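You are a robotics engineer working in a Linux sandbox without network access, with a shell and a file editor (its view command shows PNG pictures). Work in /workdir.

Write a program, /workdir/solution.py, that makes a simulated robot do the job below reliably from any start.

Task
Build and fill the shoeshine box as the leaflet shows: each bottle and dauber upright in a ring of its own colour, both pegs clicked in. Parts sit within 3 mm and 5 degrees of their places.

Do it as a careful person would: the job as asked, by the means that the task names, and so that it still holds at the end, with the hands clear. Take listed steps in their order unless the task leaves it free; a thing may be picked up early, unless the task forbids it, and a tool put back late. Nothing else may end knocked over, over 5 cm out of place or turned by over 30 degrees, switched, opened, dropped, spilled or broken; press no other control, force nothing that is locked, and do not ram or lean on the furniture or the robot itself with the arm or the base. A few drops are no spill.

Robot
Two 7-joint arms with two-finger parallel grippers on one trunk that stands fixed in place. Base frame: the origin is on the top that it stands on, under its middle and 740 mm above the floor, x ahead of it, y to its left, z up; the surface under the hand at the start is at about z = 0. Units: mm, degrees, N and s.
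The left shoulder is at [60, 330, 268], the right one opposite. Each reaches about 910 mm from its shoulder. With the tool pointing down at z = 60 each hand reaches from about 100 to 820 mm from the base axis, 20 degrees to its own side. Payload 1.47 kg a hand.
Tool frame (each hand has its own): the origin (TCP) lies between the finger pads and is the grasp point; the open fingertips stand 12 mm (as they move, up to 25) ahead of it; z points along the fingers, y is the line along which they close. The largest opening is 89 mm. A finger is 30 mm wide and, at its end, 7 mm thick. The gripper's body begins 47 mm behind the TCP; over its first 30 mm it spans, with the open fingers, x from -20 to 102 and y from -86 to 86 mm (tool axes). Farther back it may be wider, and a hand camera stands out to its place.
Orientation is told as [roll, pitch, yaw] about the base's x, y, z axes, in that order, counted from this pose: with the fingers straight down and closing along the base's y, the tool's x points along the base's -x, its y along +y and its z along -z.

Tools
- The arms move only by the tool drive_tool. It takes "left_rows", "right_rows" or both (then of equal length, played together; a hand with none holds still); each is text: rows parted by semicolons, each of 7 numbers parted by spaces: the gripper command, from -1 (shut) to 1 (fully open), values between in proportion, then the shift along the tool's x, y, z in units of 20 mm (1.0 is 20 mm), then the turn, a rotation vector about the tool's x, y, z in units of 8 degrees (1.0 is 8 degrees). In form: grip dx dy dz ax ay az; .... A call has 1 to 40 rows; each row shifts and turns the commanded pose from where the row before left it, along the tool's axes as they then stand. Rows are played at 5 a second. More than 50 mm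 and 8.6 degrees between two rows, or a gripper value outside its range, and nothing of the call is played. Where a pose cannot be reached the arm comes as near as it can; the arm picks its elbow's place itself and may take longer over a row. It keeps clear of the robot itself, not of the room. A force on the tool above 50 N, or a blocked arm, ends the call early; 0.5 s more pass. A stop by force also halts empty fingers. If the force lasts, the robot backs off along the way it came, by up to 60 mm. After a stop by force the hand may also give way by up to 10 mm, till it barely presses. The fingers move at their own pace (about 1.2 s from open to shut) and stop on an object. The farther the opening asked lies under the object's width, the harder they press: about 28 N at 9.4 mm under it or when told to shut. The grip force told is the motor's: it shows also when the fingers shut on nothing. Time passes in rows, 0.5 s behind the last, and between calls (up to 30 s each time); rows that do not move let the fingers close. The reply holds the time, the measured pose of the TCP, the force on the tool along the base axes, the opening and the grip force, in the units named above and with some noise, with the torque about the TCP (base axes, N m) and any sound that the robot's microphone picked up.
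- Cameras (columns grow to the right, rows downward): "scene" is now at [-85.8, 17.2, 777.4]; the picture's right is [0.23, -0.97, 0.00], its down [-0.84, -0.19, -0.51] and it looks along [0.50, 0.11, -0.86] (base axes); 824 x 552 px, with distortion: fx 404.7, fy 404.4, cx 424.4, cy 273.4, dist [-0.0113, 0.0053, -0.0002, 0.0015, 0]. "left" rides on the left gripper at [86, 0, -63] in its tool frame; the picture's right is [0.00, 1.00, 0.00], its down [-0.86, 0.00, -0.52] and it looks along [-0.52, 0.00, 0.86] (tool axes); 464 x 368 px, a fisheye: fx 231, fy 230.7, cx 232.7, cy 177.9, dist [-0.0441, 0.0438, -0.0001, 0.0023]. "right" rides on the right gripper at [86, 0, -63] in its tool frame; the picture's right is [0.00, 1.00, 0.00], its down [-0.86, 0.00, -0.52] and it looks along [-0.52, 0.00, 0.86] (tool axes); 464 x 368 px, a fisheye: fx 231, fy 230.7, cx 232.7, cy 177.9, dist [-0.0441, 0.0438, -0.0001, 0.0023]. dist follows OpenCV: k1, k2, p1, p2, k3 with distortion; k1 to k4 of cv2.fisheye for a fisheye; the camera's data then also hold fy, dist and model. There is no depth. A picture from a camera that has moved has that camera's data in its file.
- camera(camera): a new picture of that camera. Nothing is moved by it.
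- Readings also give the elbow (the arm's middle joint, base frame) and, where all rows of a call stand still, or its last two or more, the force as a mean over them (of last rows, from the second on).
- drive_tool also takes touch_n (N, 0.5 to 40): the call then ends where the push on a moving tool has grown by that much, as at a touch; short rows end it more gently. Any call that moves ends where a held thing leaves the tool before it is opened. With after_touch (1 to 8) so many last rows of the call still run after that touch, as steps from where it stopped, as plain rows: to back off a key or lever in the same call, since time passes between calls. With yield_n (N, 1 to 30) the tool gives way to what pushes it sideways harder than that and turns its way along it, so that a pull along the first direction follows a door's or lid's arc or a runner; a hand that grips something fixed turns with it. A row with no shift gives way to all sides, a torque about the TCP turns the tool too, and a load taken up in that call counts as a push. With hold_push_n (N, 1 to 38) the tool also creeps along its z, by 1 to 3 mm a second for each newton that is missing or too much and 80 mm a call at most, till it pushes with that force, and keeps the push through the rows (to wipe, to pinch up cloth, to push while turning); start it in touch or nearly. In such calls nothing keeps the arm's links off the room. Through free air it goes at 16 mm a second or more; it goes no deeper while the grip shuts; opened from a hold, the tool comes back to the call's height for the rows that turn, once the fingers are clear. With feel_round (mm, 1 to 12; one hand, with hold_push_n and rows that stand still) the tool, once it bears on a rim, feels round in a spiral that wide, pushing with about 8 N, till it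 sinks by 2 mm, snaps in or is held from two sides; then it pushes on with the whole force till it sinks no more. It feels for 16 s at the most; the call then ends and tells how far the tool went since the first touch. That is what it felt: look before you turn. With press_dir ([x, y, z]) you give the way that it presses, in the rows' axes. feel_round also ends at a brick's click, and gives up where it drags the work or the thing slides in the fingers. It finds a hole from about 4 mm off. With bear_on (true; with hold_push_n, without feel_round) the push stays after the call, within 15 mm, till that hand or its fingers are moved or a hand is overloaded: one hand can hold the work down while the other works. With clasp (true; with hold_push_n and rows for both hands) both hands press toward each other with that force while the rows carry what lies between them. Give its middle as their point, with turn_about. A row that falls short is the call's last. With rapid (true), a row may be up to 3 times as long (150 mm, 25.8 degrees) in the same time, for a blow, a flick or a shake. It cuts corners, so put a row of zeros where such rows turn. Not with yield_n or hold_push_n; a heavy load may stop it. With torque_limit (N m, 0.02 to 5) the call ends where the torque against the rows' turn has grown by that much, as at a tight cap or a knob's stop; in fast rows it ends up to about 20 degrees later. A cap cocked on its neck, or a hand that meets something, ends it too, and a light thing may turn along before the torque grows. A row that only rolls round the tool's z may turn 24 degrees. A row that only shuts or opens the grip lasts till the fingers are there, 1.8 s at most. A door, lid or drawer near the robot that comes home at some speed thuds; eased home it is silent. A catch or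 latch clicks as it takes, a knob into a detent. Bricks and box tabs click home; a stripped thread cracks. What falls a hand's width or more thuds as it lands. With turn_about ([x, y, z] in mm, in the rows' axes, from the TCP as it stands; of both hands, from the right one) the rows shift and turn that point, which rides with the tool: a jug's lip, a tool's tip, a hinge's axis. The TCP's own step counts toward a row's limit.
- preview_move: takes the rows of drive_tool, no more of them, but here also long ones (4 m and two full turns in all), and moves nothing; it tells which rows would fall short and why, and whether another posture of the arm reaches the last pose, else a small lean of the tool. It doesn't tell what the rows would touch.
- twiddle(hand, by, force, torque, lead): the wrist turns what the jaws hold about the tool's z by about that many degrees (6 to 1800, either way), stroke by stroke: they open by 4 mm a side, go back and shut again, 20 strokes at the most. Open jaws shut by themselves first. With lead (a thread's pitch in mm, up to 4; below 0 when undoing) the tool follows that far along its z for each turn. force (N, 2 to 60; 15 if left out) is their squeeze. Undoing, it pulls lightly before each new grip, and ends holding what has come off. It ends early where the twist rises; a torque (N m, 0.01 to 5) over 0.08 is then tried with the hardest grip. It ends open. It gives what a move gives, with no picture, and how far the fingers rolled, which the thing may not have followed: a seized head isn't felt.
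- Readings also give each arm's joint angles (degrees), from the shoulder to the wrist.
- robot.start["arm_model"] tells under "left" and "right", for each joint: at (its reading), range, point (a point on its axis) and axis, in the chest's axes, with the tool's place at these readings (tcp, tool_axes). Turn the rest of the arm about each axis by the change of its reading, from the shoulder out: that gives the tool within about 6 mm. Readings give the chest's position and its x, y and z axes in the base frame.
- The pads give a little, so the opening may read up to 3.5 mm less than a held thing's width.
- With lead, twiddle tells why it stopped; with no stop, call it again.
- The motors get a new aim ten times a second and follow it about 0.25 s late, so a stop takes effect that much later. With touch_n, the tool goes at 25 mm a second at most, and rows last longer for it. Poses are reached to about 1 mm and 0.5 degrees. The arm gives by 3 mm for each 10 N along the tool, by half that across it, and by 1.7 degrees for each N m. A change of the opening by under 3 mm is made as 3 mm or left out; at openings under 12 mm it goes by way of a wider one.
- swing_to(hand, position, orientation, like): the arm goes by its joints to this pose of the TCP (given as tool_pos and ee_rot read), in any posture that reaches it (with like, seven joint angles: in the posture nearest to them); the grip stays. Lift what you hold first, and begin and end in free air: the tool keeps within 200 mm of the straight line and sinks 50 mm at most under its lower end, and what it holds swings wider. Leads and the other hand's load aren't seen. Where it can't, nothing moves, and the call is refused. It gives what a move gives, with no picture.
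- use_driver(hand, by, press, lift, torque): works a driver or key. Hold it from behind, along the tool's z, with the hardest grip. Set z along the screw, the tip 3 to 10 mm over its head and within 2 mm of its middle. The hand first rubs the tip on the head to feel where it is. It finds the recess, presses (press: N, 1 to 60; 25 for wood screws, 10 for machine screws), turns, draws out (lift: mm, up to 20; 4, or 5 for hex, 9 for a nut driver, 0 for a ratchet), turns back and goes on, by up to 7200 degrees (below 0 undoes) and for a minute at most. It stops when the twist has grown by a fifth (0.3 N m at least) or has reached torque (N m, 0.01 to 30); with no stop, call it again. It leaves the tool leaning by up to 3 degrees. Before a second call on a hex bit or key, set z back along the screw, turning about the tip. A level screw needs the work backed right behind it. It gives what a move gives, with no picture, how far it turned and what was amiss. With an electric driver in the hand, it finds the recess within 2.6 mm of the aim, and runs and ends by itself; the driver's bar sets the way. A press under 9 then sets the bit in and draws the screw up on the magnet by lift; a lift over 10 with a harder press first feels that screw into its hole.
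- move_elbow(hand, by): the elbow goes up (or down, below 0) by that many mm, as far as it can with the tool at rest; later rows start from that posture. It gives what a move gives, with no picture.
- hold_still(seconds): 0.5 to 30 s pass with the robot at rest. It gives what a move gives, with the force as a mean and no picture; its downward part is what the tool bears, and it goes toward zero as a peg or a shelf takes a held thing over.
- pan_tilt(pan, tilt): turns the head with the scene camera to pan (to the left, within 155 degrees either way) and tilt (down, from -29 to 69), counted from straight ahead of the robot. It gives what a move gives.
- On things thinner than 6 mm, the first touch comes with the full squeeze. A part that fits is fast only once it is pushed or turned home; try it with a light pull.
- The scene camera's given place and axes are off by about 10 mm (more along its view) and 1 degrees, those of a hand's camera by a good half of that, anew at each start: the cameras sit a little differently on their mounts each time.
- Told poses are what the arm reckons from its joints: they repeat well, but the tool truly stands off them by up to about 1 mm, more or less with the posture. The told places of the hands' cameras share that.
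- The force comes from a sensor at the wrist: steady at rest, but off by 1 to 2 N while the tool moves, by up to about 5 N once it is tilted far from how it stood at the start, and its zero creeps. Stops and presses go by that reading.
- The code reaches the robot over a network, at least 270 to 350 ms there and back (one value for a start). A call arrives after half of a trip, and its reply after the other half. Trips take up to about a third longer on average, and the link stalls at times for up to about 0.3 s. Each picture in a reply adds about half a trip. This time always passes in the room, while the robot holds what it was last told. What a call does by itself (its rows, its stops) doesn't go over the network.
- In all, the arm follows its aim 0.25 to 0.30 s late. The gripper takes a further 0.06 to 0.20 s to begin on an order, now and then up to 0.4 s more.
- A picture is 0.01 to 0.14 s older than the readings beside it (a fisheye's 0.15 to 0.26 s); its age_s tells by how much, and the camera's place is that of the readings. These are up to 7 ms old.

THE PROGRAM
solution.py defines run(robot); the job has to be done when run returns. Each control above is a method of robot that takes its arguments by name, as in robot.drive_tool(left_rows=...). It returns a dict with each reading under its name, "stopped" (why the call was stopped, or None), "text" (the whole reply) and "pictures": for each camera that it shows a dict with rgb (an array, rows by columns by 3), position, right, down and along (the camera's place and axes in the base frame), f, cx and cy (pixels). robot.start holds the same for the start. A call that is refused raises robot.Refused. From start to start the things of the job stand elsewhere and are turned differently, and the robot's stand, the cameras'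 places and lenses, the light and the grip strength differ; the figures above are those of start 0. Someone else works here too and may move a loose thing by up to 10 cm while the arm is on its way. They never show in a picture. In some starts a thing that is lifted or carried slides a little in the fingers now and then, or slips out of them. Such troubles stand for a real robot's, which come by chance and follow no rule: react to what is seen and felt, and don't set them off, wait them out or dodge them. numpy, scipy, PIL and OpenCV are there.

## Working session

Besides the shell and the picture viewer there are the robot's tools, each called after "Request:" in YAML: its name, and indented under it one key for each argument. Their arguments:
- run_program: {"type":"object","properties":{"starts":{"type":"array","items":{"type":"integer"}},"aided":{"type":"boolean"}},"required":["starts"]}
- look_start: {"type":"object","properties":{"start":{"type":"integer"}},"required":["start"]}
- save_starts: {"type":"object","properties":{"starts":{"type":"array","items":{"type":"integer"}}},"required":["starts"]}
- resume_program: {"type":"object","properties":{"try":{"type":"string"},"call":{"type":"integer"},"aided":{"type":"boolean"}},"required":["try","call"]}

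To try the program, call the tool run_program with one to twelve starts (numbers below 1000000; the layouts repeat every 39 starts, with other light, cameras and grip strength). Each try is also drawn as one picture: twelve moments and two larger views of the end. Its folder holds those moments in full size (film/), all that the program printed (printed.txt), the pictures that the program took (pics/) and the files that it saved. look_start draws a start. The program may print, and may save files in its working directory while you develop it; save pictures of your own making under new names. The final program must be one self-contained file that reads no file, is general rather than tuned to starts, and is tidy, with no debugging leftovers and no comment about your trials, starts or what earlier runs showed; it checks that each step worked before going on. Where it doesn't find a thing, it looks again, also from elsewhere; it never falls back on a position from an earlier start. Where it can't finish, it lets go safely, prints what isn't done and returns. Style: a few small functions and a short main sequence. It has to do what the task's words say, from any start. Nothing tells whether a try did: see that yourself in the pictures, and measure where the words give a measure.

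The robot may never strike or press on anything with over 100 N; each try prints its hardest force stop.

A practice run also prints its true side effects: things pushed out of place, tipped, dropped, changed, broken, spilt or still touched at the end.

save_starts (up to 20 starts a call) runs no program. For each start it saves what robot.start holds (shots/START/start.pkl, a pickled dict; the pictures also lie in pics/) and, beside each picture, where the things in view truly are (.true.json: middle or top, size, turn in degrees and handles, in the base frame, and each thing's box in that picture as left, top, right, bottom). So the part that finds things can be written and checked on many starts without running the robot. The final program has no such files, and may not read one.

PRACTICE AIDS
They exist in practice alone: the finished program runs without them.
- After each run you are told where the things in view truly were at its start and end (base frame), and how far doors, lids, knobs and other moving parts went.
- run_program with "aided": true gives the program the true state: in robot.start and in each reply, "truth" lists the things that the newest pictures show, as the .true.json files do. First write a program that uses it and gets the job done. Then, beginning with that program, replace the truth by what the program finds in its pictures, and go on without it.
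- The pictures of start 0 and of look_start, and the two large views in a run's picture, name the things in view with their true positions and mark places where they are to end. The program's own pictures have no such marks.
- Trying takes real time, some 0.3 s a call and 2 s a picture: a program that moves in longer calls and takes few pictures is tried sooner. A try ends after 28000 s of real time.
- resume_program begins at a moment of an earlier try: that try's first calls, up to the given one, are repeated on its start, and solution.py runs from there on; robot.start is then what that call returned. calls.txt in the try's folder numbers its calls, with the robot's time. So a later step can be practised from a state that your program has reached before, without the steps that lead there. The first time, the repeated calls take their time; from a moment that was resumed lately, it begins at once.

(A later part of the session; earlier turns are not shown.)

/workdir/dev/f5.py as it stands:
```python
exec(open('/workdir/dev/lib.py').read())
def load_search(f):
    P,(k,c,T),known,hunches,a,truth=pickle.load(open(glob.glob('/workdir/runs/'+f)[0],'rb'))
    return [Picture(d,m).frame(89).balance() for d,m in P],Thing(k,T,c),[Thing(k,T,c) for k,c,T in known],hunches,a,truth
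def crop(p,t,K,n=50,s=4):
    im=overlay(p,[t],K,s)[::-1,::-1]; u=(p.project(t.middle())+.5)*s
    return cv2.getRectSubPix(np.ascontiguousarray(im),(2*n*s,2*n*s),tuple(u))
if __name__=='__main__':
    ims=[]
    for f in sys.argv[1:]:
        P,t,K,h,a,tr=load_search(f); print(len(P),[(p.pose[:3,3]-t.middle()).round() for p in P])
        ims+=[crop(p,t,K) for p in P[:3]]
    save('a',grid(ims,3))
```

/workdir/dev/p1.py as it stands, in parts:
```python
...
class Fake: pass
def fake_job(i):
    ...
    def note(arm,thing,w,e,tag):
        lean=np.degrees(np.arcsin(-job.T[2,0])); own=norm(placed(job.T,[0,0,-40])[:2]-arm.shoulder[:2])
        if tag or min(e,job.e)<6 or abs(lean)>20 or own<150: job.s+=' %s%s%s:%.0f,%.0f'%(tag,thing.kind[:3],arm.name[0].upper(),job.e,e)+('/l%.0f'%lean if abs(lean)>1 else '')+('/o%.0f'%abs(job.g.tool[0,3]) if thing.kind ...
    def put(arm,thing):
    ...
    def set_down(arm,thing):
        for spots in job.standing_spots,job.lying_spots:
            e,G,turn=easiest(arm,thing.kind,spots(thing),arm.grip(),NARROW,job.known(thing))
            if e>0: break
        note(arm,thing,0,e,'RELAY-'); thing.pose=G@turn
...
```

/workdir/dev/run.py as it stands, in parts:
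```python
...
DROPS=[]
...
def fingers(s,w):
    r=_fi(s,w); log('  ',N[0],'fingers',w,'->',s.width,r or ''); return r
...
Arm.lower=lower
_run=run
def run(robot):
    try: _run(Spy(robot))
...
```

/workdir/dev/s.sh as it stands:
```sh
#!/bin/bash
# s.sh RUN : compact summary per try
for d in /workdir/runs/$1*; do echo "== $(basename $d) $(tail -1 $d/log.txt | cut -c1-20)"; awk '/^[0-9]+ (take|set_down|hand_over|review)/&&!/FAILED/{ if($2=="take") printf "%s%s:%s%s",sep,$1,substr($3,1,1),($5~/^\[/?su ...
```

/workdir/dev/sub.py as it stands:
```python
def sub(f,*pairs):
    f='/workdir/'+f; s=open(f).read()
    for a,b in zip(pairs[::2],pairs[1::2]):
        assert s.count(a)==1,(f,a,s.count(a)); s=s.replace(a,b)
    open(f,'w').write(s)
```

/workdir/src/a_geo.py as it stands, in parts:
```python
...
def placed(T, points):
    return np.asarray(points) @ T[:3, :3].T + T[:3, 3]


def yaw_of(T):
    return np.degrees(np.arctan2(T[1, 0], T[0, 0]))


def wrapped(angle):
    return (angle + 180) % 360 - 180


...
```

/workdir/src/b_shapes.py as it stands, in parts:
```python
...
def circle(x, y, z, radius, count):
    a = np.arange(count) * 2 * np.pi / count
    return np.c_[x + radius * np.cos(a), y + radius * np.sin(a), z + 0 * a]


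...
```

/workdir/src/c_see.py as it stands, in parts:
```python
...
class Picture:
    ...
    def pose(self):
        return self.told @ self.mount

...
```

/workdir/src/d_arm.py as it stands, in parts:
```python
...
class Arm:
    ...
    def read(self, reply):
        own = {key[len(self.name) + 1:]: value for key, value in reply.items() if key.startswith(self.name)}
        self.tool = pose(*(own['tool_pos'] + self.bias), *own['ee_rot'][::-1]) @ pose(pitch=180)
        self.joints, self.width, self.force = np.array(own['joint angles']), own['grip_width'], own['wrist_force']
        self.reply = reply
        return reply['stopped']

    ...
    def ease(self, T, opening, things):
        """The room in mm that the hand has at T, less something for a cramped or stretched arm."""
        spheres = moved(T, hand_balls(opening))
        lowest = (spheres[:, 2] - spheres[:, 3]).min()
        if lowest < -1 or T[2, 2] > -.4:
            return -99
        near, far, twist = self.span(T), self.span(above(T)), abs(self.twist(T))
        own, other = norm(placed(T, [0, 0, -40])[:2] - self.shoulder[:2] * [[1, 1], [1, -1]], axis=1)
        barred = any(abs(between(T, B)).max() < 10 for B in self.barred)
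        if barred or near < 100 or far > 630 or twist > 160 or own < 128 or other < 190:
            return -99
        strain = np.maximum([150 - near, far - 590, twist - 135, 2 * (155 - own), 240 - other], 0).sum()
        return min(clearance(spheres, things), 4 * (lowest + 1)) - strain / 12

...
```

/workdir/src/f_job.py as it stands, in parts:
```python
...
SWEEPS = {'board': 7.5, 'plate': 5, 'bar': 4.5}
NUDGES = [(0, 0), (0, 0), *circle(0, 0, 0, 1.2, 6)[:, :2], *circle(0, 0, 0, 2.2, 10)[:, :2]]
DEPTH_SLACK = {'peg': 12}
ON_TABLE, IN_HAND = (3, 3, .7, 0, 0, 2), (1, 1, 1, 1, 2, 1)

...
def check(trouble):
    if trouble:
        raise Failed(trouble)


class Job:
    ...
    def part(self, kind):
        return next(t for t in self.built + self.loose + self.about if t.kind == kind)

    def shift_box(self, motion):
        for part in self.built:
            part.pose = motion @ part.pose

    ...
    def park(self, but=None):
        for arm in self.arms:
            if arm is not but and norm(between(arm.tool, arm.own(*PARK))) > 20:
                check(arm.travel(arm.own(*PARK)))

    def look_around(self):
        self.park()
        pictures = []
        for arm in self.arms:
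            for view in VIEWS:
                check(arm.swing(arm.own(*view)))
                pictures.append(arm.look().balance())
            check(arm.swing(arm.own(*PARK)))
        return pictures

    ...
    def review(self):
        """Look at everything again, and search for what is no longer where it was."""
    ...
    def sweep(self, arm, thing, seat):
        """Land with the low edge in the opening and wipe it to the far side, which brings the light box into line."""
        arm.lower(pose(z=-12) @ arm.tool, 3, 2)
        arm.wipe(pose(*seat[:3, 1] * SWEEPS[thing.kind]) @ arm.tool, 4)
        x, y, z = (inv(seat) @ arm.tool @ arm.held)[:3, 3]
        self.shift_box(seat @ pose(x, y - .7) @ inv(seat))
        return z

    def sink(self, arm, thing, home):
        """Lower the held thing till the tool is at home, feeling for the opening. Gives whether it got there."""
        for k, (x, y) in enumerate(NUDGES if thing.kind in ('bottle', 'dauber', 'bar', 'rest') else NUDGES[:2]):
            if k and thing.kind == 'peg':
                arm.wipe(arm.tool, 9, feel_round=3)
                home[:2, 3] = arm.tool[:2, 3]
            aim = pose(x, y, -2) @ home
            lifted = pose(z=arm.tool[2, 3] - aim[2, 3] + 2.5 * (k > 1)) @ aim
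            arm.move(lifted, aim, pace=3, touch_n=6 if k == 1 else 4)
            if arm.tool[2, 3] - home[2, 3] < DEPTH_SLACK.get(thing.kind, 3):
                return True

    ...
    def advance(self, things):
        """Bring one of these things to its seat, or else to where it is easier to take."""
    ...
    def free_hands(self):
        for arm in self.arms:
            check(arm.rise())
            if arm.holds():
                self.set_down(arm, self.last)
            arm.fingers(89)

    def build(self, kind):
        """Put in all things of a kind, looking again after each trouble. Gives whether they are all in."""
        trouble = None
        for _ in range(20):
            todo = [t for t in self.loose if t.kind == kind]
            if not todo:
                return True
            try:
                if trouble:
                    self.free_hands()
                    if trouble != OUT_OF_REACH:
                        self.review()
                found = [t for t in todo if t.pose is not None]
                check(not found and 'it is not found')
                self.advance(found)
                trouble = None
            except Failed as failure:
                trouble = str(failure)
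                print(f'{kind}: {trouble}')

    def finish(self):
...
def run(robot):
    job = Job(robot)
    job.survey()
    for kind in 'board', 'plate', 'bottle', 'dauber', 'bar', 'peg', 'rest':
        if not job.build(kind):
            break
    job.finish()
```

```bash
cd /workdir && python3 - <<'E'
exec(open('/workdir/dev/sub.py').read())
sub('src/d_arm.py',"""        own, other = norm(placed(T, [0, 0, -40])[:2] - self.shoulder[:2] * [[1, 1], [1, -1]], axis=1)
""","""        knuckles = placed(T, [[0, 25, -40], [0, -25, -40]])[:, :2]
        own, other = distance.cdist(self.shoulder[:2] * [[1, 1], [1, -1]], knuckles).min(1)
""","own < 128 or other < 190","own < 116 or other < 170","2 * (155 - own), 240 - other]","4 * (140 - own), 220 - other]")
sub('dev/p1.py',"own=norm(placed(job.T,[0,0,-40])[:2]-arm.shoulder[:2])","own=norm(placed(job.T,[[0,25,-40],[0,-25,-40]])[:,:2]-arm.shoulder[:2],axis=1).min()","or own<150:","or own<135:","if own<150 else","if own<135 else")
E
(python3 dev/p1.py $(seq 0 19) > /tmp/a.txt &  python3 dev/p1.py $(seq 20 38) > /tmp/b.txt; wait); cat /tmp/a.txt /tmp/b.txt | grep :
```

```text
0 2s  dauL:8,7/l30/r127
1 1s  pegR:2,11/l15/r120
2 2s  dauL:8,12/l15/r133
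3 3s  dauL:5,11/l15
4 2s  barR:4,12
5 2s  botL:9,11/l15/r133
7 2s  boaR:7,12/l-15/o30/r132 dauL:9,11/l15/r134
11 2s  boaR:7,12/l-15/o30/r132 botL:9,12/l15/r133 dauL:9,8/l30/r132
12 2s  boaR:0,12/l-15/o30/r117 botL:12,12/l30
13 2s  botL:7,12/l15/r129 pegR:6,12/l30/r121
16 2s  botL:11,9/l-45 dauL:8,6/l30/r127
17 2s  barR:3,12
21 2s  boaR:0,12/l-15/o30/r117
22 2s  dauL:8,11/l15/r131
23 2s  botL:12,12/l30
29 2s  boaR:7,12/l-15/o30/r133
31 2s  boaR:7,12/l-15/o30/r132
33 2s  dauL:9,12/l15/r135
34 2s  barR:3,12
35 1s  botL:12,12/l30
36 2s  pegR:12,12/l30
38 2s  botL:9,12/l15/r135
```

```bash
cd /workdir && tail -1 runs/027_start3/log.txt; sed -n '346,395p' runs/027_start3/calls.txt | cut -c1-110
```

```text
END 1628 real 4337 {'drive_tool': array([ 629.  , 1769.28]), 'swing_to': array([ 482., 1427.]), 'preview_move': array([135.  ,  68.16]), 'camera': array([378.  , 667.34]), 'hold_still': array([4.  , 8.47])}
346 718.5 s camera
347 724.8 s drive_tool
348 727.1 s drive_tool
349 729.9 s swing_to
350 730.2 s preview_move
351 731.3 s drive_tool
352 733.8 s drive_tool
353 734.2 s camera
354 736.9 s drive_tool
355 738.6 s drive_tool
356 740.7 s drive_tool
357 743.5 s swing_to
358 744.7 s swing_to
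359 745.0 s preview_move
360 747.1 s drive_tool
361 747.5 s camera
362 750.3 s drive_tool
363 750.6 s camera
364 752.0 s drive_tool
365 756.0 s drive_tool
366 756.3 s camera
367 758.4 s drive_tool
368 760.3 s drive_tool
369 762.1 s drive_tool
370 763.9 s swing_to
371 764.3 s preview_move
372 765.4 s drive_tool
373 767.3 s drive_tool
374 767.6 s camera
375 770.5 s drive_tool
376 772.2 s drive_tool
377 774.1 s drive_tool
378 776.8 s swing_to
379 778.3 s swing_to
380 778.7 s preview_move
381 780.1 s drive_tool
382 780.5 s camera
383 782.4 s drive_tool
384 782.7 s camera
385 784.2 s drive_tool
386 787.9 s drive_tool
387 788.2 s camera
388 789.7 s drive_tool
389 791.6 s drive_tool
390 794.5 s drive_tool
391 798.5 s swing_to
392 799.8 s swing_to
393 800.1 s preview_move
394 801.4 s drive_tool
395 804.3 s drive_tool
```

```bash
cd /workdir && python3 - <<'E'
exec(open('/workdir/dev/sub.py').read())
sub('src/f_job.py',"""NUDGES = [(0, 0), (0, 0), *circle(0, 0, 0, 1.2, 6)[:, :2], *circle(0, 0, 0, 2.2, 10)[:, :2]]
""","""AROUND = [*circle(0, 0, 0, 1.3, 6), *circle(0, 0, 0, 2.4, 10)]
NUDGES = {'bottle': AROUND, 'dauber': AROUND, 'rest': AROUND, 'bar': [(x, 0, 0) for x in (1.7, -1.7, 3.2, -3.2)]}
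""",
"""        x, y, z = (inv(seat) @ arm.tool @ arm.held)[:3, 3]
        self.shift_box(seat @ pose(x, y - .7) @ inv(seat))
        return z
""","""        felt = inv(seat) @ arm.tool @ arm.held
        self.shift_box(seat @ pose(felt[0, 3], felt[1, 3] - .7, yaw=wrapped(2 * yaw_of(felt)) / 2) @ inv(seat))
        return felt[2, 3]
""",
"""        for k, (x, y) in enumerate(NUDGES if thing.kind in ('bottle', 'dauber', 'bar', 'rest') else NUDGES[:2]):
""","""        for k, nudge in enumerate([(0, 0, 0), (0, 0, 0), *NUDGES.get(thing.kind, [])]):
""",
"""            aim = pose(x, y, -2) @ home
""","""            aim = pose(*self.part('frame').pose[:3, :3] @ nudge - [0, 0, 2]) @ home
""",
"""                self.set_down(arm, self.last)
            arm.fingers(89)
""","""                self.set_down(arm, self.last)
""",
"""        self.park()
        pictures = []
        for arm in self.arms:
""","""        self.park()
        pictures = []
        for arm in self.arms:
            arm.fingers(89)
""",
"""        trouble = None
        for _ in range(20):
            todo = [t for t in self.loose if t.kind == kind]
            if not todo:
                return True
            try:
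                if trouble:
                    self.free_hands()
                    if trouble != OUT_OF_REACH:
                        self.review()
                found = [t for t in todo if t.pose is not None]
                check(not found and 'it is not found')
                self.advance(found)
                trouble = None
            except Failed as failure:
                trouble = str(failure)
                print(f'{kind}: {trouble}')
""","""        upset, reviews = False, 0
        for _ in range(40):
            todo = [t for t in self.loose if t.kind == kind]
            if not todo or reviews + upset > REVIEWS:
                return not todo
            try:
                self.free_hands()
                if upset:
                    reviews += 1
                    self.review()
                upset, found = False, [t for t in todo if t.pose is not None]
                check(not found and 'it is not found')
                self.advance(found)
            except Failed as failure:
                upset = upset or str(failure) != OUT_OF_REACH
                print(f'{kind}: {failure}')
""",
"DEPTH_SLACK = {'peg': 12}\n","DEPTH_SLACK = {'peg': 13}\nREVIEWS = 8\n")
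sub('dev/run.py',"_run=run\n","_run=run; REVIEWS=3\n")
E
echo "exec(open('/workdir/dev/run.py').read())" > solution.py; python3 -c "exec(open('solution.py').read())" && rm -f log.txt
```

```text
(no output)
```

Request:
run_program:
  starts: [12,16,1,19]
  aided: true

```text
start 12: the program ran to its end; ended at 1121 s after 584 calls; force stops 0; side effects: none; picture: runs/029_start12/film.png
truly, at the start (base frame, mm): shoeshine frame middle [365.0, 28.0, 75.0], turned 99.0 degrees; side board middle [190.0, -340.0, 31.0], turned -90.0 degrees; side board middle [240.0, -340.0, 31.0], turned -90.0 degrees; cream bottle middle [217.0, 350.0, 44.0], turned -113.0 degrees; cream dauber middle [163.0, 19.0, 43.0], turned -105.0 degrees; cream bottle middle [165.0, 343.0, 44.0], turned 70.0 degrees; cream dauber middle [256.0, 253.0, 43.0], turned 36.0 degrees; cream bottle middle [197.0, 443.0, 44.0], turned -40.0 degrees; cream dauber middle [69.0, 167.0, 43.0], turned 113.0 degrees; cream bottle middle [80.0, 76.0, 44.0], turned 9.0 degrees; cream dauber middle [318.0, 446.0, 43.0], turned 95.0 degrees; hole plate middle [458.0, 316.0, 16.0], turned -157.0 degrees; top bar middle [300.0, -418.0, 19.0], turned -93.0 degrees; footrest middle [476.0, -295.0, 14.0], turned 180.0 degrees; lock peg middle [427.0, -381.0, 21.0], turned 83.0 degrees; lock peg middle [627.0, -339.0, 21.0], turned 114.0 degrees
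truly, at the end (base frame, mm): shoeshine frame middle [367.0, 28.0, 75.0], turned 99.0 degrees; side board middle [434.0, 39.0, 38.0], turned -81.0 degrees; side board middle [301.0, 18.0, 38.0], turned 99.0 degrees; cream bottle middle [381.0, 120.0, 57.0], turned 92.0 degrees; cream dauber middle [319.0, 110.0, 56.0], turned -110.0 degrees; cream bottle middle [389.0, 62.0, 57.0], turned 64.0 degrees; cream dauber middle [329.0, 53.0, 56.0], turned 45.0 degrees; cream bottle middle [400.0, 5.0, 57.0], turned -57.0 degrees; cream dauber middle [338.0, -5.0, 56.0], turned -28.0 degrees; cream bottle middle [409.0, -52.0, 57.0], turned -177.0 degrees; cream dauber middle [346.0, -62.0, 56.0], turned -1.0 degrees; hole plate middle [368.0, 29.0, 54.0], turned -81.0 degrees; top bar middle [367.0, 28.0, 146.0], turned 99.0 degrees; footrest middle [366.0, 27.0, 164.0], turned -81.0 degrees; lock peg middle [346.0, 160.0, 143.0], turned 157.0 degrees; lock peg middle [389.0, -104.0, 143.0], turned 160.0 degrees
bottle: stopped in row 3 (left hand): the held thing left the tool; the commanded pose is now the measured one
bottle: stopped in row 3 (left hand): the held thing left the tool; the commanded pose is now the measured one
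bottle: out of reach
the box is built and filled

start 16: the program ran to its end; ended at 823 s after 485 calls; force stops 1, the hardest at 50 N; side effects: none; picture: runs/029_start16/film.png
truly, at the start (base frame, mm): shoeshine frame middle [229.0, 73.0, 75.0], turned -95.0 degrees; side board middle [240.0, -290.0, 31.0], turned -90.0 degrees; side board middle [290.0, -290.0, 31.0], turned -90.0 degrees; cream bottle middle [245.0, 561.0, 44.0], turned 162.0 degrees; cream dauber middle [108.0, 409.0, 43.0], turned 65.0 degrees; cream bottle middle [365.0, 86.0, 44.0], turned -87.0 degrees; cream dauber middle [231.0, 315.0, 43.0], turned -173.0 degrees; cream bottle middle [247.0, 431.0, 44.0], turned 71.0 degrees; cream dauber middle [497.0, 20.0, 43.0], turned 137.0 degrees; cream bottle middle [169.0, 291.0, 44.0], turned -9.0 degrees; cream dauber middle [457.0, 142.0, 43.0], turned 118.0 degrees; hole plate middle [430.0, 339.0, 16.0], turned -77.0 degrees; top bar middle [367.0, -322.0, 19.0], turned -97.0 degrees; footrest middle [465.0, -152.0, 14.0], turned 88.0 degrees; lock peg middle [593.0, -250.0, 21.0], turned -114.0 degrees; lock peg middle [512.0, -302.0, 21.0], turned -144.0 degrees
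truly, at the end (base frame, mm): shoeshine frame middle [230.0, 74.0, 75.0], turned -95.0 degrees; side board middle [297.0, 68.0, 38.0], turned 85.0 degrees; side board middle [162.0, 79.0, 38.0], turned -94.0 degrees; cream bottle middle [264.0, 158.0, 57.0], turned 22.0 degrees; cream dauber middle [202.0, 164.0, 56.0], turned -115.0 degrees; cream bottle middle [260.0, 99.0, 57.0], turned -47.0 degrees; cream dauber middle [197.0, 106.0, 56.0], turned -53.0 degrees; cream bottle middle [254.0, 43.0, 57.0], turned -8.0 degrees; cream dauber middle [192.0, 47.0, 56.0], turned -3.0 degrees; cream bottle middle [249.0, -15.0, 57.0], turned 77.0 degrees; cream dauber middle [188.0, -11.0, 56.0], turned 158.0 degrees; hole plate middle [230.0, 74.0, 54.0], turned -95.0 degrees; top bar middle [230.0, 74.0, 146.0], turned -94.0 degrees; footrest middle [228.0, 74.0, 164.0], turned -94.0 degrees; lock peg middle [240.0, 208.0, 143.0], turned -99.0 degrees; lock peg middle [219.0, -60.0, 143.0], turned -88.0 degrees
the box is built and filled

start 1: the program ran to its end; ended at 809 s after 452 calls; force stops 0; side effects: none; picture: runs/029_start1/film.png
truly, at the start (base frame, mm): shoeshine frame middle [242.0, -91.0, 75.0], turned -4.0 degrees; side board middle [240.0, -340.0, 31.0], turned -90.0 degrees; side board middle [290.0, -340.0, 31.0], turned -90.0 degrees; cream bottle middle [291.0, 69.0, 44.0], turned 5.0 degrees; cream dauber middle [300.0, 203.0, 43.0], turned -70.0 degrees; cream bottle middle [227.0, 41.0, 44.0], turned 21.0 degrees; cream dauber middle [274.0, 343.0, 43.0], turned 80.0 degrees; cream bottle middle [442.0, 74.0, 44.0], turned -15.0 degrees; cream dauber middle [252.0, 257.0, 43.0], turned -79.0 degrees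; cream bottle middle [196.0, 376.0, 44.0], turned 68.0 degrees; cream dauber middle [271.0, 397.0, 43.0], turned 108.0 degrees; hole plate middle [435.0, 280.0, 16.0], turned -90.0 degrees; top bar middle [352.0, -375.0, 19.0], turned -95.0 degrees; footrest middle [526.0, -331.0, 14.0], turned 159.0 degrees; lock peg middle [68.0, -215.0, 21.0], turned -164.0 degrees; lock peg middle [447.0, -188.0, 21.0], turned -97.0 degrees
truly, at the end (base frame, mm): shoeshine frame middle [240.0, -90.0, 75.0], turned -5.0 degrees; side board middle [245.0, -23.0, 38.0], turned -5.0 degrees; side board middle [234.0, -158.0, 38.0], turned -5.0 degrees; cream bottle middle [325.0, -126.0, 57.0], turned -139.0 degrees; cream dauber middle [330.0, -64.0, 56.0], turned 135.0 degrees; cream bottle middle [267.0, -121.0, 57.0], turned 16.0 degrees; cream dauber middle [271.0, -58.0, 56.0], turned -30.0 degrees; cream bottle middle [210.0, -116.0, 57.0], turned -79.0 degrees; cream dauber middle [213.0, -53.0, 56.0], turned -143.0 degrees; cream bottle middle [153.0, -111.0, 57.0], turned 20.0 degrees; cream dauber middle [156.0, -50.0, 56.0], turned 103.0 degrees; hole plate middle [240.0, -91.0, 54.0], turned 175.0 degrees; top bar middle [240.0, -90.0, 146.0], turned -5.0 degrees; footrest middle [240.0, -89.0, 164.0], turned 176.0 degrees; lock peg middle [106.0, -79.0, 143.0], turned 176.0 degrees; lock peg middle [373.0, -101.0, 143.0], turned -73.0 degrees
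the box is built and filled

start 19: the program ran to its end; ended at 743 s after 436 calls; force stops 0; side effects: none; picture: runs/029_start19/film.png
truly, at the start (base frame, mm): shoeshine frame middle [353.0, -261.0, 75.0], turned -13.0 degrees; side board middle [240.0, -540.0, 31.0], turned -90.0 degrees; side board middle [290.0, -540.0, 31.0], turned -90.0 degrees; cream bottle middle [200.0, 294.0, 44.0], turned 32.0 degrees; cream dauber middle [234.0, -59.0, 43.0], turned -159.0 degrees; cream bottle middle [206.0, 214.0, 44.0], turned -151.0 degrees; cream dauber middle [61.0, -63.0, 43.0], turned -163.0 degrees; cream bottle middle [166.0, 106.0, 44.0], turned -174.0 degrees; cream dauber middle [106.0, -135.0, 43.0], turned 48.0 degrees; cream bottle middle [321.0, 174.0, 44.0], turned 68.0 degrees; cream dauber middle [436.0, 254.0, 43.0], turned -62.0 degrees; hole plate middle [410.0, 28.0, 16.0], turned -26.0 degrees; top bar middle [354.0, -601.0, 19.0], turned -91.0 degrees; footrest middle [449.0, -528.0, 14.0], turned -86.0 degrees; lock peg middle [572.0, -633.0, 21.0], turned -127.0 degrees; lock peg middle [624.0, -519.0, 21.0], turned -27.0 degrees
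truly, at the end (base frame, mm): shoeshine frame middle [354.0, -259.0, 75.0], turned -13.0 degrees; side board middle [339.0, -325.0, 38.0], turned -13.0 degrees; side board middle [368.0, -193.0, 38.0], turned -13.0 degrees; cream bottle middle [274.0, -213.0, 57.0], turned 109.0 degrees; cream dauber middle [261.0, -272.0, 56.0], turned 113.0 degrees; cream bottle middle [331.0, -226.0, 57.0], turned -164.0 degrees; cream bottle middle [387.0, -240.0, 57.0], turned 128.0 degrees; cream dauber middle [374.0, -300.0, 56.0], turned 65.0 degrees; cream bottle middle [444.0, -252.0, 57.0], turned 160.0 degrees; cream dauber middle [430.0, -313.0, 56.0], turned -150.0 degrees; hole plate middle [353.0, -259.0, 54.0], turned -13.0 degrees; top bar middle [354.0, -259.0, 146.0], turned -13.0 degrees; footrest middle [354.0, -260.0, 164.0], turned -13.0 degrees; lock peg middle [223.0, -228.0, 143.0], turned -66.0 degrees; lock peg middle [484.0, -289.0, 143.0], turned -10.0 degrees
the box is built and filled
```

```bash
cd /workdir; cp -r src dev/src_v3; dev/s.sh 029; grep -h "50 N\|force on the tool" runs/029_start16/log.txt | grep -v changed | cut -c1-260; grep -H NEWPLACE runs/029*/log.txt | cut -c1-170 | head -20; python3 - <<'E'
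import cv2,numpy as np
ims=[cv2.imread(f'/workdir/runs/029_start{i}/film.png')[600:] for i in (12,16,1,19)]
cv2.imwrite('/workdir/v/a.png',np.vstack([np.hstack([ims[0][:,:640],ims[1][:,:640]]),np.hstack([ims[2][:,:640],ims[3][:,:640]])]))
E
ls runs/029_start12/film
```

```text
== 029_start1 END 452 real 876 {'s
36:rboa!! 90:rboa 121:lpla 145:lbro-b 168:lbla-b 189:lred-b 211:lblu-b 233:lbro-d 255:lblu-d 277:lbla-d 297:lred-d 324:rbar! 367:rpeg 392:rpeg 422:rres
== 029_start12 END 584 real 1422 {'
37:rboa 62:rboa 92:lpla 115:lblu-b 136:lred-b
      146 l {} z304.7 F [0.2 0.8 0.0] M [-0.11, 0.02, 0.03] w 0.0 {'heard': 'thud'} stopped in row 3 (left hand): the held thing left the tool; the commanded pose is now the
   146 put FAILED stopped in row 3 (left hand): the held thing left the tool; the commanded pose is now the measured one
 146:REVIEW
   178 search12 red bottle q0.82 [189.5 415.0 18.4]  err[-0.5 -0.0 0.4] tilt91/90 15s
   198 search3 red bottle q0.71 [189.4 414.7 18.1]  err[-0.6 -0.3 0.1] tilt91/90 4s
 198:lbla-b
      209 l {} z305.8 F [0.4 0.5 -0.9] M [-0.11, 0.09, 0.0] w 0.0 {'heard': 'thud'} stopped in row 3 (left hand): the held thing left the tool; the commanded pose is now the
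   209 put FAILED stopped in row 3 (left hand): the held thing left the tool; the commanded pose is now the measured one
 209:REVIEW
   241 search12 black bottle q0.82 [349.0 309.5 18.3]  err[-1.0 0.5 0.3] tilt90/90 17s
   259 search3 black bottle q0.71 [348.8 309.2 18.0]  err[-1.2 0.2 0.0] tilt91/90 4s
   259 search12 red bottle q0.80 [189.7 415.2 18.5]  err[-0.3 0.2 0.5] tilt91/90 16s
   279 search3 red bottle q0.75 [189.3 414.6 18.0]  err[-0.7 -0.4 0.0] tilt91/90 4s
 279:lbro-b 301:lbla-b 308:SET_DOWN 323:rbla-b 350:lred-b
   353 take FAILED out of reach
 353:lred-b 360:SET_DOWN 371:lred-b 393:lred-d 415:lbro-d 435:lbla-d 458:lblu-d 482:rbar 506:rpeg 533:rpeg 560:rres
== 029_start16 END 485 real 961 {'d
38:rboa 63:rboa! 110:lpla 133:lred-b 154:lbla-b 175:lbro-b 194:lblu-b 215:lbro-d 237:lred-d 264:rblu-d 291:lbla-d! 347:rbar! 391:rpeg 419:rpeg 459:rres
== 029_start19 END 436 real 746 {'d
37:rboa 61:rboa! 98:rpla 121:rred-b 142:rblu-b 167:lbla-b 189:lbro-b 216:rbla-d 237:rred-d 259:rbro-d 281:rblu-d 302:rbar!! 360:rpeg 386:rpeg 413:rres
   458 r {'touch_n': 32} z190.5 F [0.3 -1.0 0.8] M [0.0, 0.11, 0.01] w 0.0 {'heard': 'snap'} stopped in row 14 (right hand): the force on the tool passed its limit at 50 N (the readings are from after the stop); the commanded pose is now the measured on
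runs/029_start12/log.txt:146 NEWPLACE cream bottle [190.0, 415.0, 18.0] [-2.0, 38.0] -31.0 tools [203.1 440.3 289.3] [289.4 -710.5 359.9]
runs/029_start12/log.txt:209 NEWPLACE cream bottle [350.0, 309.0, 18.0] [-1.0, 37.0] 169.0 tools [221.8 355.6 289.3] [289.1 -709.7 359.7]
runs/029_start12/log.txt:316 NEWPLACE cream bottle [172.0, -152.0, 45.0] [2.0, 89.0] -127.0 tools [179.7 -133.5 63.2] [289.1 -709.6 361.0]
runs/029_start12/log.txt:369 NEWPLACE cream bottle [171.0, -90.0, 19.0] [-2.0, 40.0] -90.0 tools [177.5 -89.9 61.9] [288.2 -711.0 360.1]
00_0s.png
01_41s.png
02_84s.png
03_125s.png
04_181s.png
05_253s.png
06_378s.png
07_522s.png
08_717s.png
09_839s.png
10_981s.png
11_1121s.png
```

View /workdir/v/a.png

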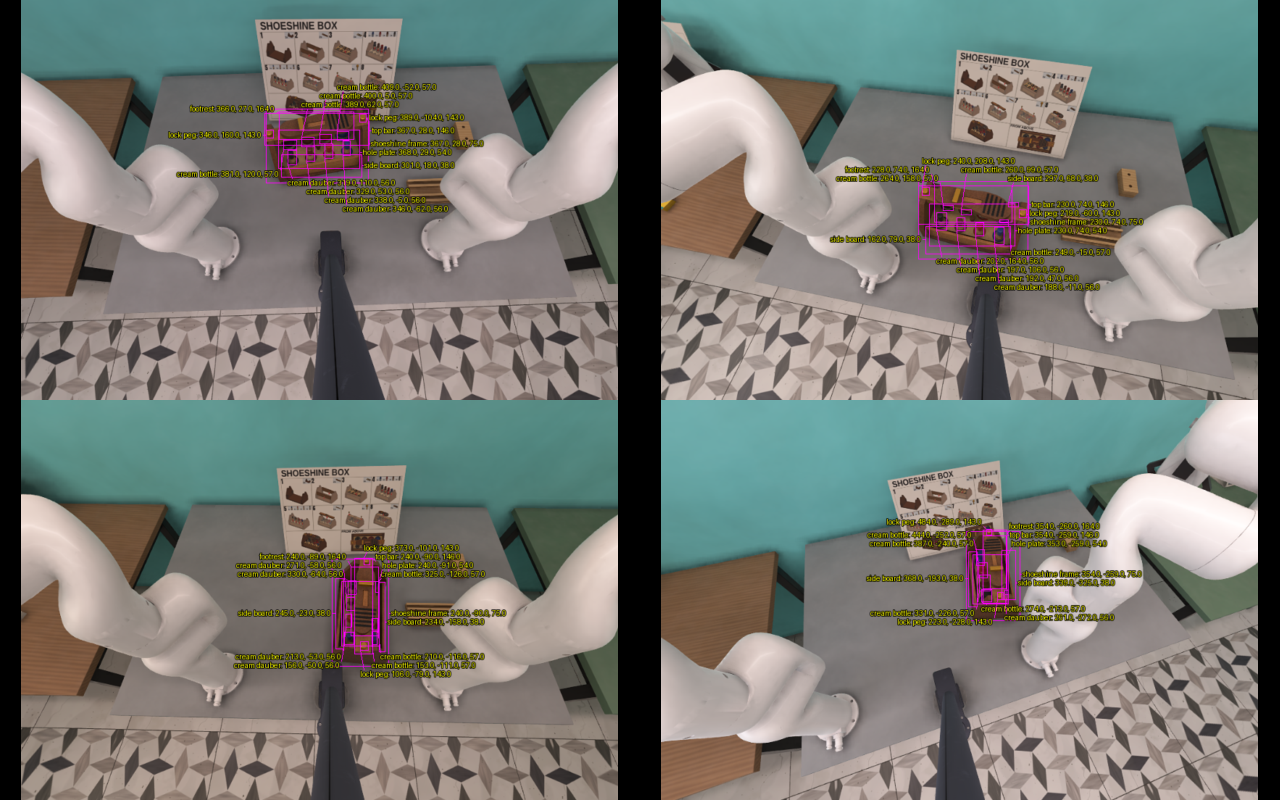

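```bash
cd /workdir; ls; ls dev src; wc -l src/*.py; cat solution.py
```

```text
dev
pics
runs
shots
solution.py
src
start0
truth.py
v
dev:
base.py
cams8.pkl
d8.py
ef.py
f1.py
f2.py
f3.py
f4.py
f5.py
f6.py
g.py
k1.py
k2.py
l.sh
lay.py
ld.py
lib.py
m1.py
m2.py
m3.py
m4.py
m5.py
models.py
mounts.pkl
mv.py
o1.py
o2.py
p1.py
r1.py
run.py
s.sh
s1.py
s2.py
s3.py
s4.py
s5.py
s6.py
s7.py
src_old
src_v2
src_v3
sub.py
survey0.py
t.py

src:
a_geo.py
b_shapes.py
c_see.py
d_arm.py
e_plan.py
f_job.py
   50 src/a_geo.py
  151 src/b_shapes.py
  277 src/c_see.py
  172 src/d_arm.py
   68 src/e_plan.py
  388 src/f_job.py
 1106 total
exec(open('/workdir/dev/run.py').read())
```

```bash
cd /workdir; cat src/a_geo.py src/b_shapes.py
```

```text
"""Build and fill the shoeshine box with two arms. Lengths are in mm, angles in degrees."""
from collections import namedtuple
from functools import cache
from itertools import product

import cv2
import numpy as np
from numpy.linalg import inv, norm
from scipy import ndimage
from scipy.spatial import ConvexHull, distance
from scipy.spatial.transform import Rotation


# ---------------------------------------------------------------- geometry

def pose(x=0, y=0, z=0, yaw=0, pitch=0, roll=0):
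    T = np.eye(4)
    T[:3, :3] = Rotation.from_euler('xyz', [roll, pitch, yaw], degrees=True).as_matrix()
    T[:3, 3] = x, y, z
    return T


def screw(step):
    """The pose that shifts by step[:3] and turns by the rotation vector step[3:]."""
    T = np.eye(4)
    T[:3, :3], T[:3, 3] = cv2.Rodrigues(np.radians(step[3:]))[0], step[:3]
    return T


def between(A, B):
    """The step, in A's axes, that leads from pose A to pose B."""
    T = inv(A) @ B
    return np.r_[T[:3, 3], Rotation.from_matrix(T[:3, :3]).as_rotvec(degrees=True)]


def placed(T, points):
    return np.asarray(points) @ T[:3, :3].T + T[:3, 3]


def yaw_of(T):
    return np.degrees(np.arctan2(T[1, 0], T[0, 0]))


def wrapped(angle):
    return (angle + 180) % 360 - 180


def downward(x, y, z, yaw=0, lean=0):
    """A tool pose with the fingers down, the camera towards yaw and the hand leaning that way."""
    return pose(x, y, z, yaw, lean, 180)


# ---------------------------------------------------------------- shapes

def prism(outline, axis, low, high):
    return np.array([np.insert(np.array(outline, float), axis, v, 1) for v in (low, high)])


def box(x0, x1, y0, y1, z0, z1):
    return prism([(x0, y0), (x1, y0), (x1, y1), (x0, y1)], 2, z0, z1)


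def mirrored(prisms, axis):
    return prisms + [p * np.where(np.arange(3) == axis, -1, 1) for p in prisms]


def circle(x, y, z, radius, count):
    a = np.arange(count) * 2 * np.pi / count
    return np.c_[x + radius * np.cos(a), y + radius * np.sin(a), z + 0 * a]


def along(a, b, step=3):
    """Points on the line from a to b, each with the line's direction."""
    a, b = np.array([a, b], float)
    count = max(1, int(norm(b - a) / step))
    return np.c_[a + np.outer((np.arange(count) + .5) / count, b - a), np.tile((b - a) / norm(b - a), (count, 1))]


class Shape:
    """Convex prisms, a turned profile of (radius, height) about an upright axis, and drawn marks."""

    def __init__(self, prisms=(), profile=(), axis=(0, 0), circles=(), lines=()):
        self.axis, self.circles = np.r_[axis, 0], circles
        self.bands = [(a, b) for a, b in zip(profile, profile[1:]) if b[1] > a[1]]
        self.solids = list(prisms) + [np.array([circle(*axis, z, r, 16) for r, z in band]) for band in self.bands]
        self.planes = np.array([np.resize(np.unique(ConvexHull(np.vstack(s)).equations.round(5), axis=0),
                                          (18 if profile else 8, 4)) for s in self.solids])
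        edges = [along(*ends) for p in prisms for i in range(p.shape[1])
                 for ends in (p[0, [i - 1, i]], p[1, [i - 1, i]], p[:, i])]
        marks = [along(*ends) for ends in lines]
        for x, y, z, r in list(circles) + [(*axis, z, r) for r, z in profile]:
            rim = circle(x, y, z, r, max(16, int(2 * r)))
            marks.append(np.c_[rim, np.cross([0, 0, 1], rim - [x, y, z]) / r])
        self.lines = np.vstack([e[self.creased(e)] for e in edges] + marks)
        self.radius, self.height = norm(self.lines[:, :2], axis=1).max(), self.lines[:, 2].max()

    def depth(self, points):
        """How far the points lie outside each face of each solid."""
        return np.tensordot(points, self.planes[..., :3], (-1, 2)) + self.planes[..., 3]

    def creased(self, edge):
        """Which points of an edge lie neither inside the shape nor on a flat face of it."""
        side = np.cross(edge[0, 3:], [.31, .53, .79])
        probes = circle(0, 0, 0, .2 / norm(side), 36) @ [side, np.cross(edge[0, 3:], side), side]
        count = (self.depth(edge[:, None, :3] + probes) < 0).all(3).any(2).sum(1)
        return (abs(count - 18) > 2) & (count < 35)

    def hides(self, points, eye):
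        a, b = self.depth(points) + .25, self.depth(eye) + .25
        t = a / (a - b + 1e-9)
        enter, leave = np.where(a > 0, np.where(b > 0, 2, t), 0), np.where(b > 0, t, 1)
        return (enter.max(2) < leave.min(2)).any(1)

    def edges(self, eye):
        """Points and directions of the edges and outlines that are seen from the eye."""
        found = [self.lines]
        x, y, z = eye - self.axis
        for (r0, z0), (r1, z1) in self.bands:
            spread = np.arccos(np.clip((r0 + (r1 - r0) * (z - z0) / (z1 - z0)) / np.hypot(x, y), -1, 1))
            for a in np.arctan2(y, x) + np.array([spread, -spread]):
                found.append(along(*[self.axis + [r * np.cos(a), r * np.sin(a), h] for r, h in ((r0, z0), (r1, z1))], 2))
        found = np.vstack(found)
        return found[~self.hides(found[:, :3], eye)]


def apart(shape, A, B):
    """The most that a point of the shape moves between two poses."""
    return norm(placed(A - B, shape.lines[:, :3]), axis=1).max()


def frame_shape():
    wall = prism([(-80, 0), (80, 0), (80, 65), (43, 136), (-43, 136), (-80, 65)], 0, 126, 142)
    horn = prism([(20.6, 136), (43, 136), (35.7, 150), (20.6, 150)], 0, 126, 142)
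    ribs = [box(116, 126, 72.8, 78.8, 12, 62), box(116, 126, 57.2, 63.2, 12, 62)]
    end = [wall, box(116, 126, -57.2, 57.2, 12, 37.5)] + mirrored([horn] + ribs, 1)
    return Shape(mirrored(end, 0) + [box(-126, 126, -80, 80, 0, 12)], circles=[(x, 0, 136, 4.3) for x in (-134, 134)])


def rest_shape():
    outline = [(-104.1, -1.7, .3), (-101.5, -11, 10.4), (-96, -18.1, 17.9), (-89, -22.9, 22.8), (-80, -26.1, 26.3),
               (-65, -26.3, 27.3), (-45, -24.1, 28), (-25, -21.6, 28.8), (-10, -22.1, 29.7), (5, -25.9, 31.9),
               (20, -30.2, 33.9), (35, -33.8, 34.3), (50, -35, 32.6), (65, -36, 29.8), (78, -35.2, 24.6),
               (90, -29.9, 15.9), (99, -22, 6.3), (104.1, -11, -3.7)]
    sole = [prism([(a[0], a[1]), (b[0], b[1]), (b[0], b[2]), (a[0], a[2])], 2, 0, 16.3)
            for a, b in zip(outline, outline[1:])]
    slot = box(-25.55, 25.55, -7.7, 7.7, 0, 16.3)[1]
    return Shape(sole + [box(-47.8, -36.3, -20.2, 20.2, 16.3, 27.3)], lines=[slot[[i - 1, i]] for i in range(4)])


RING_X = (-87, -29, 29, 87)
RING_Y = {'bottle': 27, 'dauber': -35}
SHAPES = {
    'frame': frame_shape(),
    'board': Shape([box(-125.5, 125.5, -4, 4, 0, 50)]),
    'plate': Shape([box(-125, 125, -55.25, 55.25, 0, 8)], [(6, 8), (6, 15), (7.8, 15), (7.8, 32)], (0, -7),
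                   [(x, RING_Y[kind], 8, r) for x in RING_X for kind, r in (('bottle', 24.85), ('dauber', 18.7))]),
    'bottle': Shape(profile=[(17.8, 1), (17.8, 16.8), (17.8, 41.6), (17.8, 56), (14.85, 63.3), (14.85, 87)]),
    'dauber': Shape(profile=[(9.6, 0), (9.6, 15.7), (11.8, 15.7), (11.8, 42), (7.2, 55), (8.6, 58), (8.6, 84), (6.1, 86)]),
    'bar': Shape([box(-148, 148, -20, 20, 9.5, 23.5), box(-24.7, 24.7, -6.8, 6.8, 23.5, 38)]
                 + mirrored([box(109, 125, -19, 19, 0, 9.5)], 0), circles=[(x, 0, 23.5, 4.3) for x in (-134, 134)]),
    'peg': Shape(profile=[(3.85, 0), (3.85, 28.5), (8.9, 28.5), (8.9, 39), (7, 41)]),
    'rest': rest_shape(),
    'rack': Shape([box(-92, 92, -20, 20, -6, 14)]),
    'block': Shape([box(-45, 45, -23, 23, 0, 32)], circles=[(x, 0, 32, 4.3) for x in (-23, 23)]),
    'hand': Shape([box(-60, 105, -66, 66, -260, -47), box(-15, 15, -50, 50, -47, 25)]),
    'leaflet': Shape([prism([(-75, 6), (75, 266), (77, 265), (-63, 5)], 1, -210, 210)]),
}


def balls(x0, x1, y0, y1, z0, z1, radius):
    """Balls (x, y, z, radius) that fill a box."""
    rows = [np.linspace(a + radius, b - radius, int(np.ceil((b - a - 2 * radius) / radius / 1.5)) + 1)
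            for a, b in ((x0, x1), (y0, y1), (z0, z1))]
    return np.array(list(product(*rows, [radius])))


def moved(T, spheres):
    return np.c_[placed(T, spheres[:, :3]), spheres[:, 3]]


def tip_ahead(opening):
    return np.interp(opening, [20, 40, 64, 89], [25, 24.5, 21, 12])


@cache
def hand_balls(opening):
    w, tip = opening / 2, tip_ahead(opening)
    finger = np.vstack([balls(-15, 15, w, w + 8, tip - 42, tip, 4), balls(-15, 15, w, w + 22, tip - 58, tip - 38, 8),
                        balls(-10, 10, w + 4, w + 41, -85, tip - 50, 10)])
    return np.vstack([finger, finger * [1, -1, 1, 1], balls(-22, 33, -50, 50, -85, -47, 12),
                      balls(-39, 39, -52, 52, -260, -70, 39), balls(-59, -31, -22, 22, -126, -78, 12),
                      balls(72, 104, -22, 22, -104, -61, 12), balls(40, 80, -15, 15, -130, -95, 15)])


def rod(a, b, radius):
    return np.array([[*p, radius] for p in np.linspace(a, b, int(norm(np.subtract(b, a)) / radius * 1.5) + 2)])


MAST = np.vstack([rod((0, 0, 0), (0, 0, 10), 50), balls(-110, 60, -28, 28, 40, 104, 14), rod((-10, 0, 90), (-70, 0, 750), 22)])

COLUMNS = np.vstack([rod((60, y, 0), (60, y, 300), 56) for y in (330, -330)])
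```

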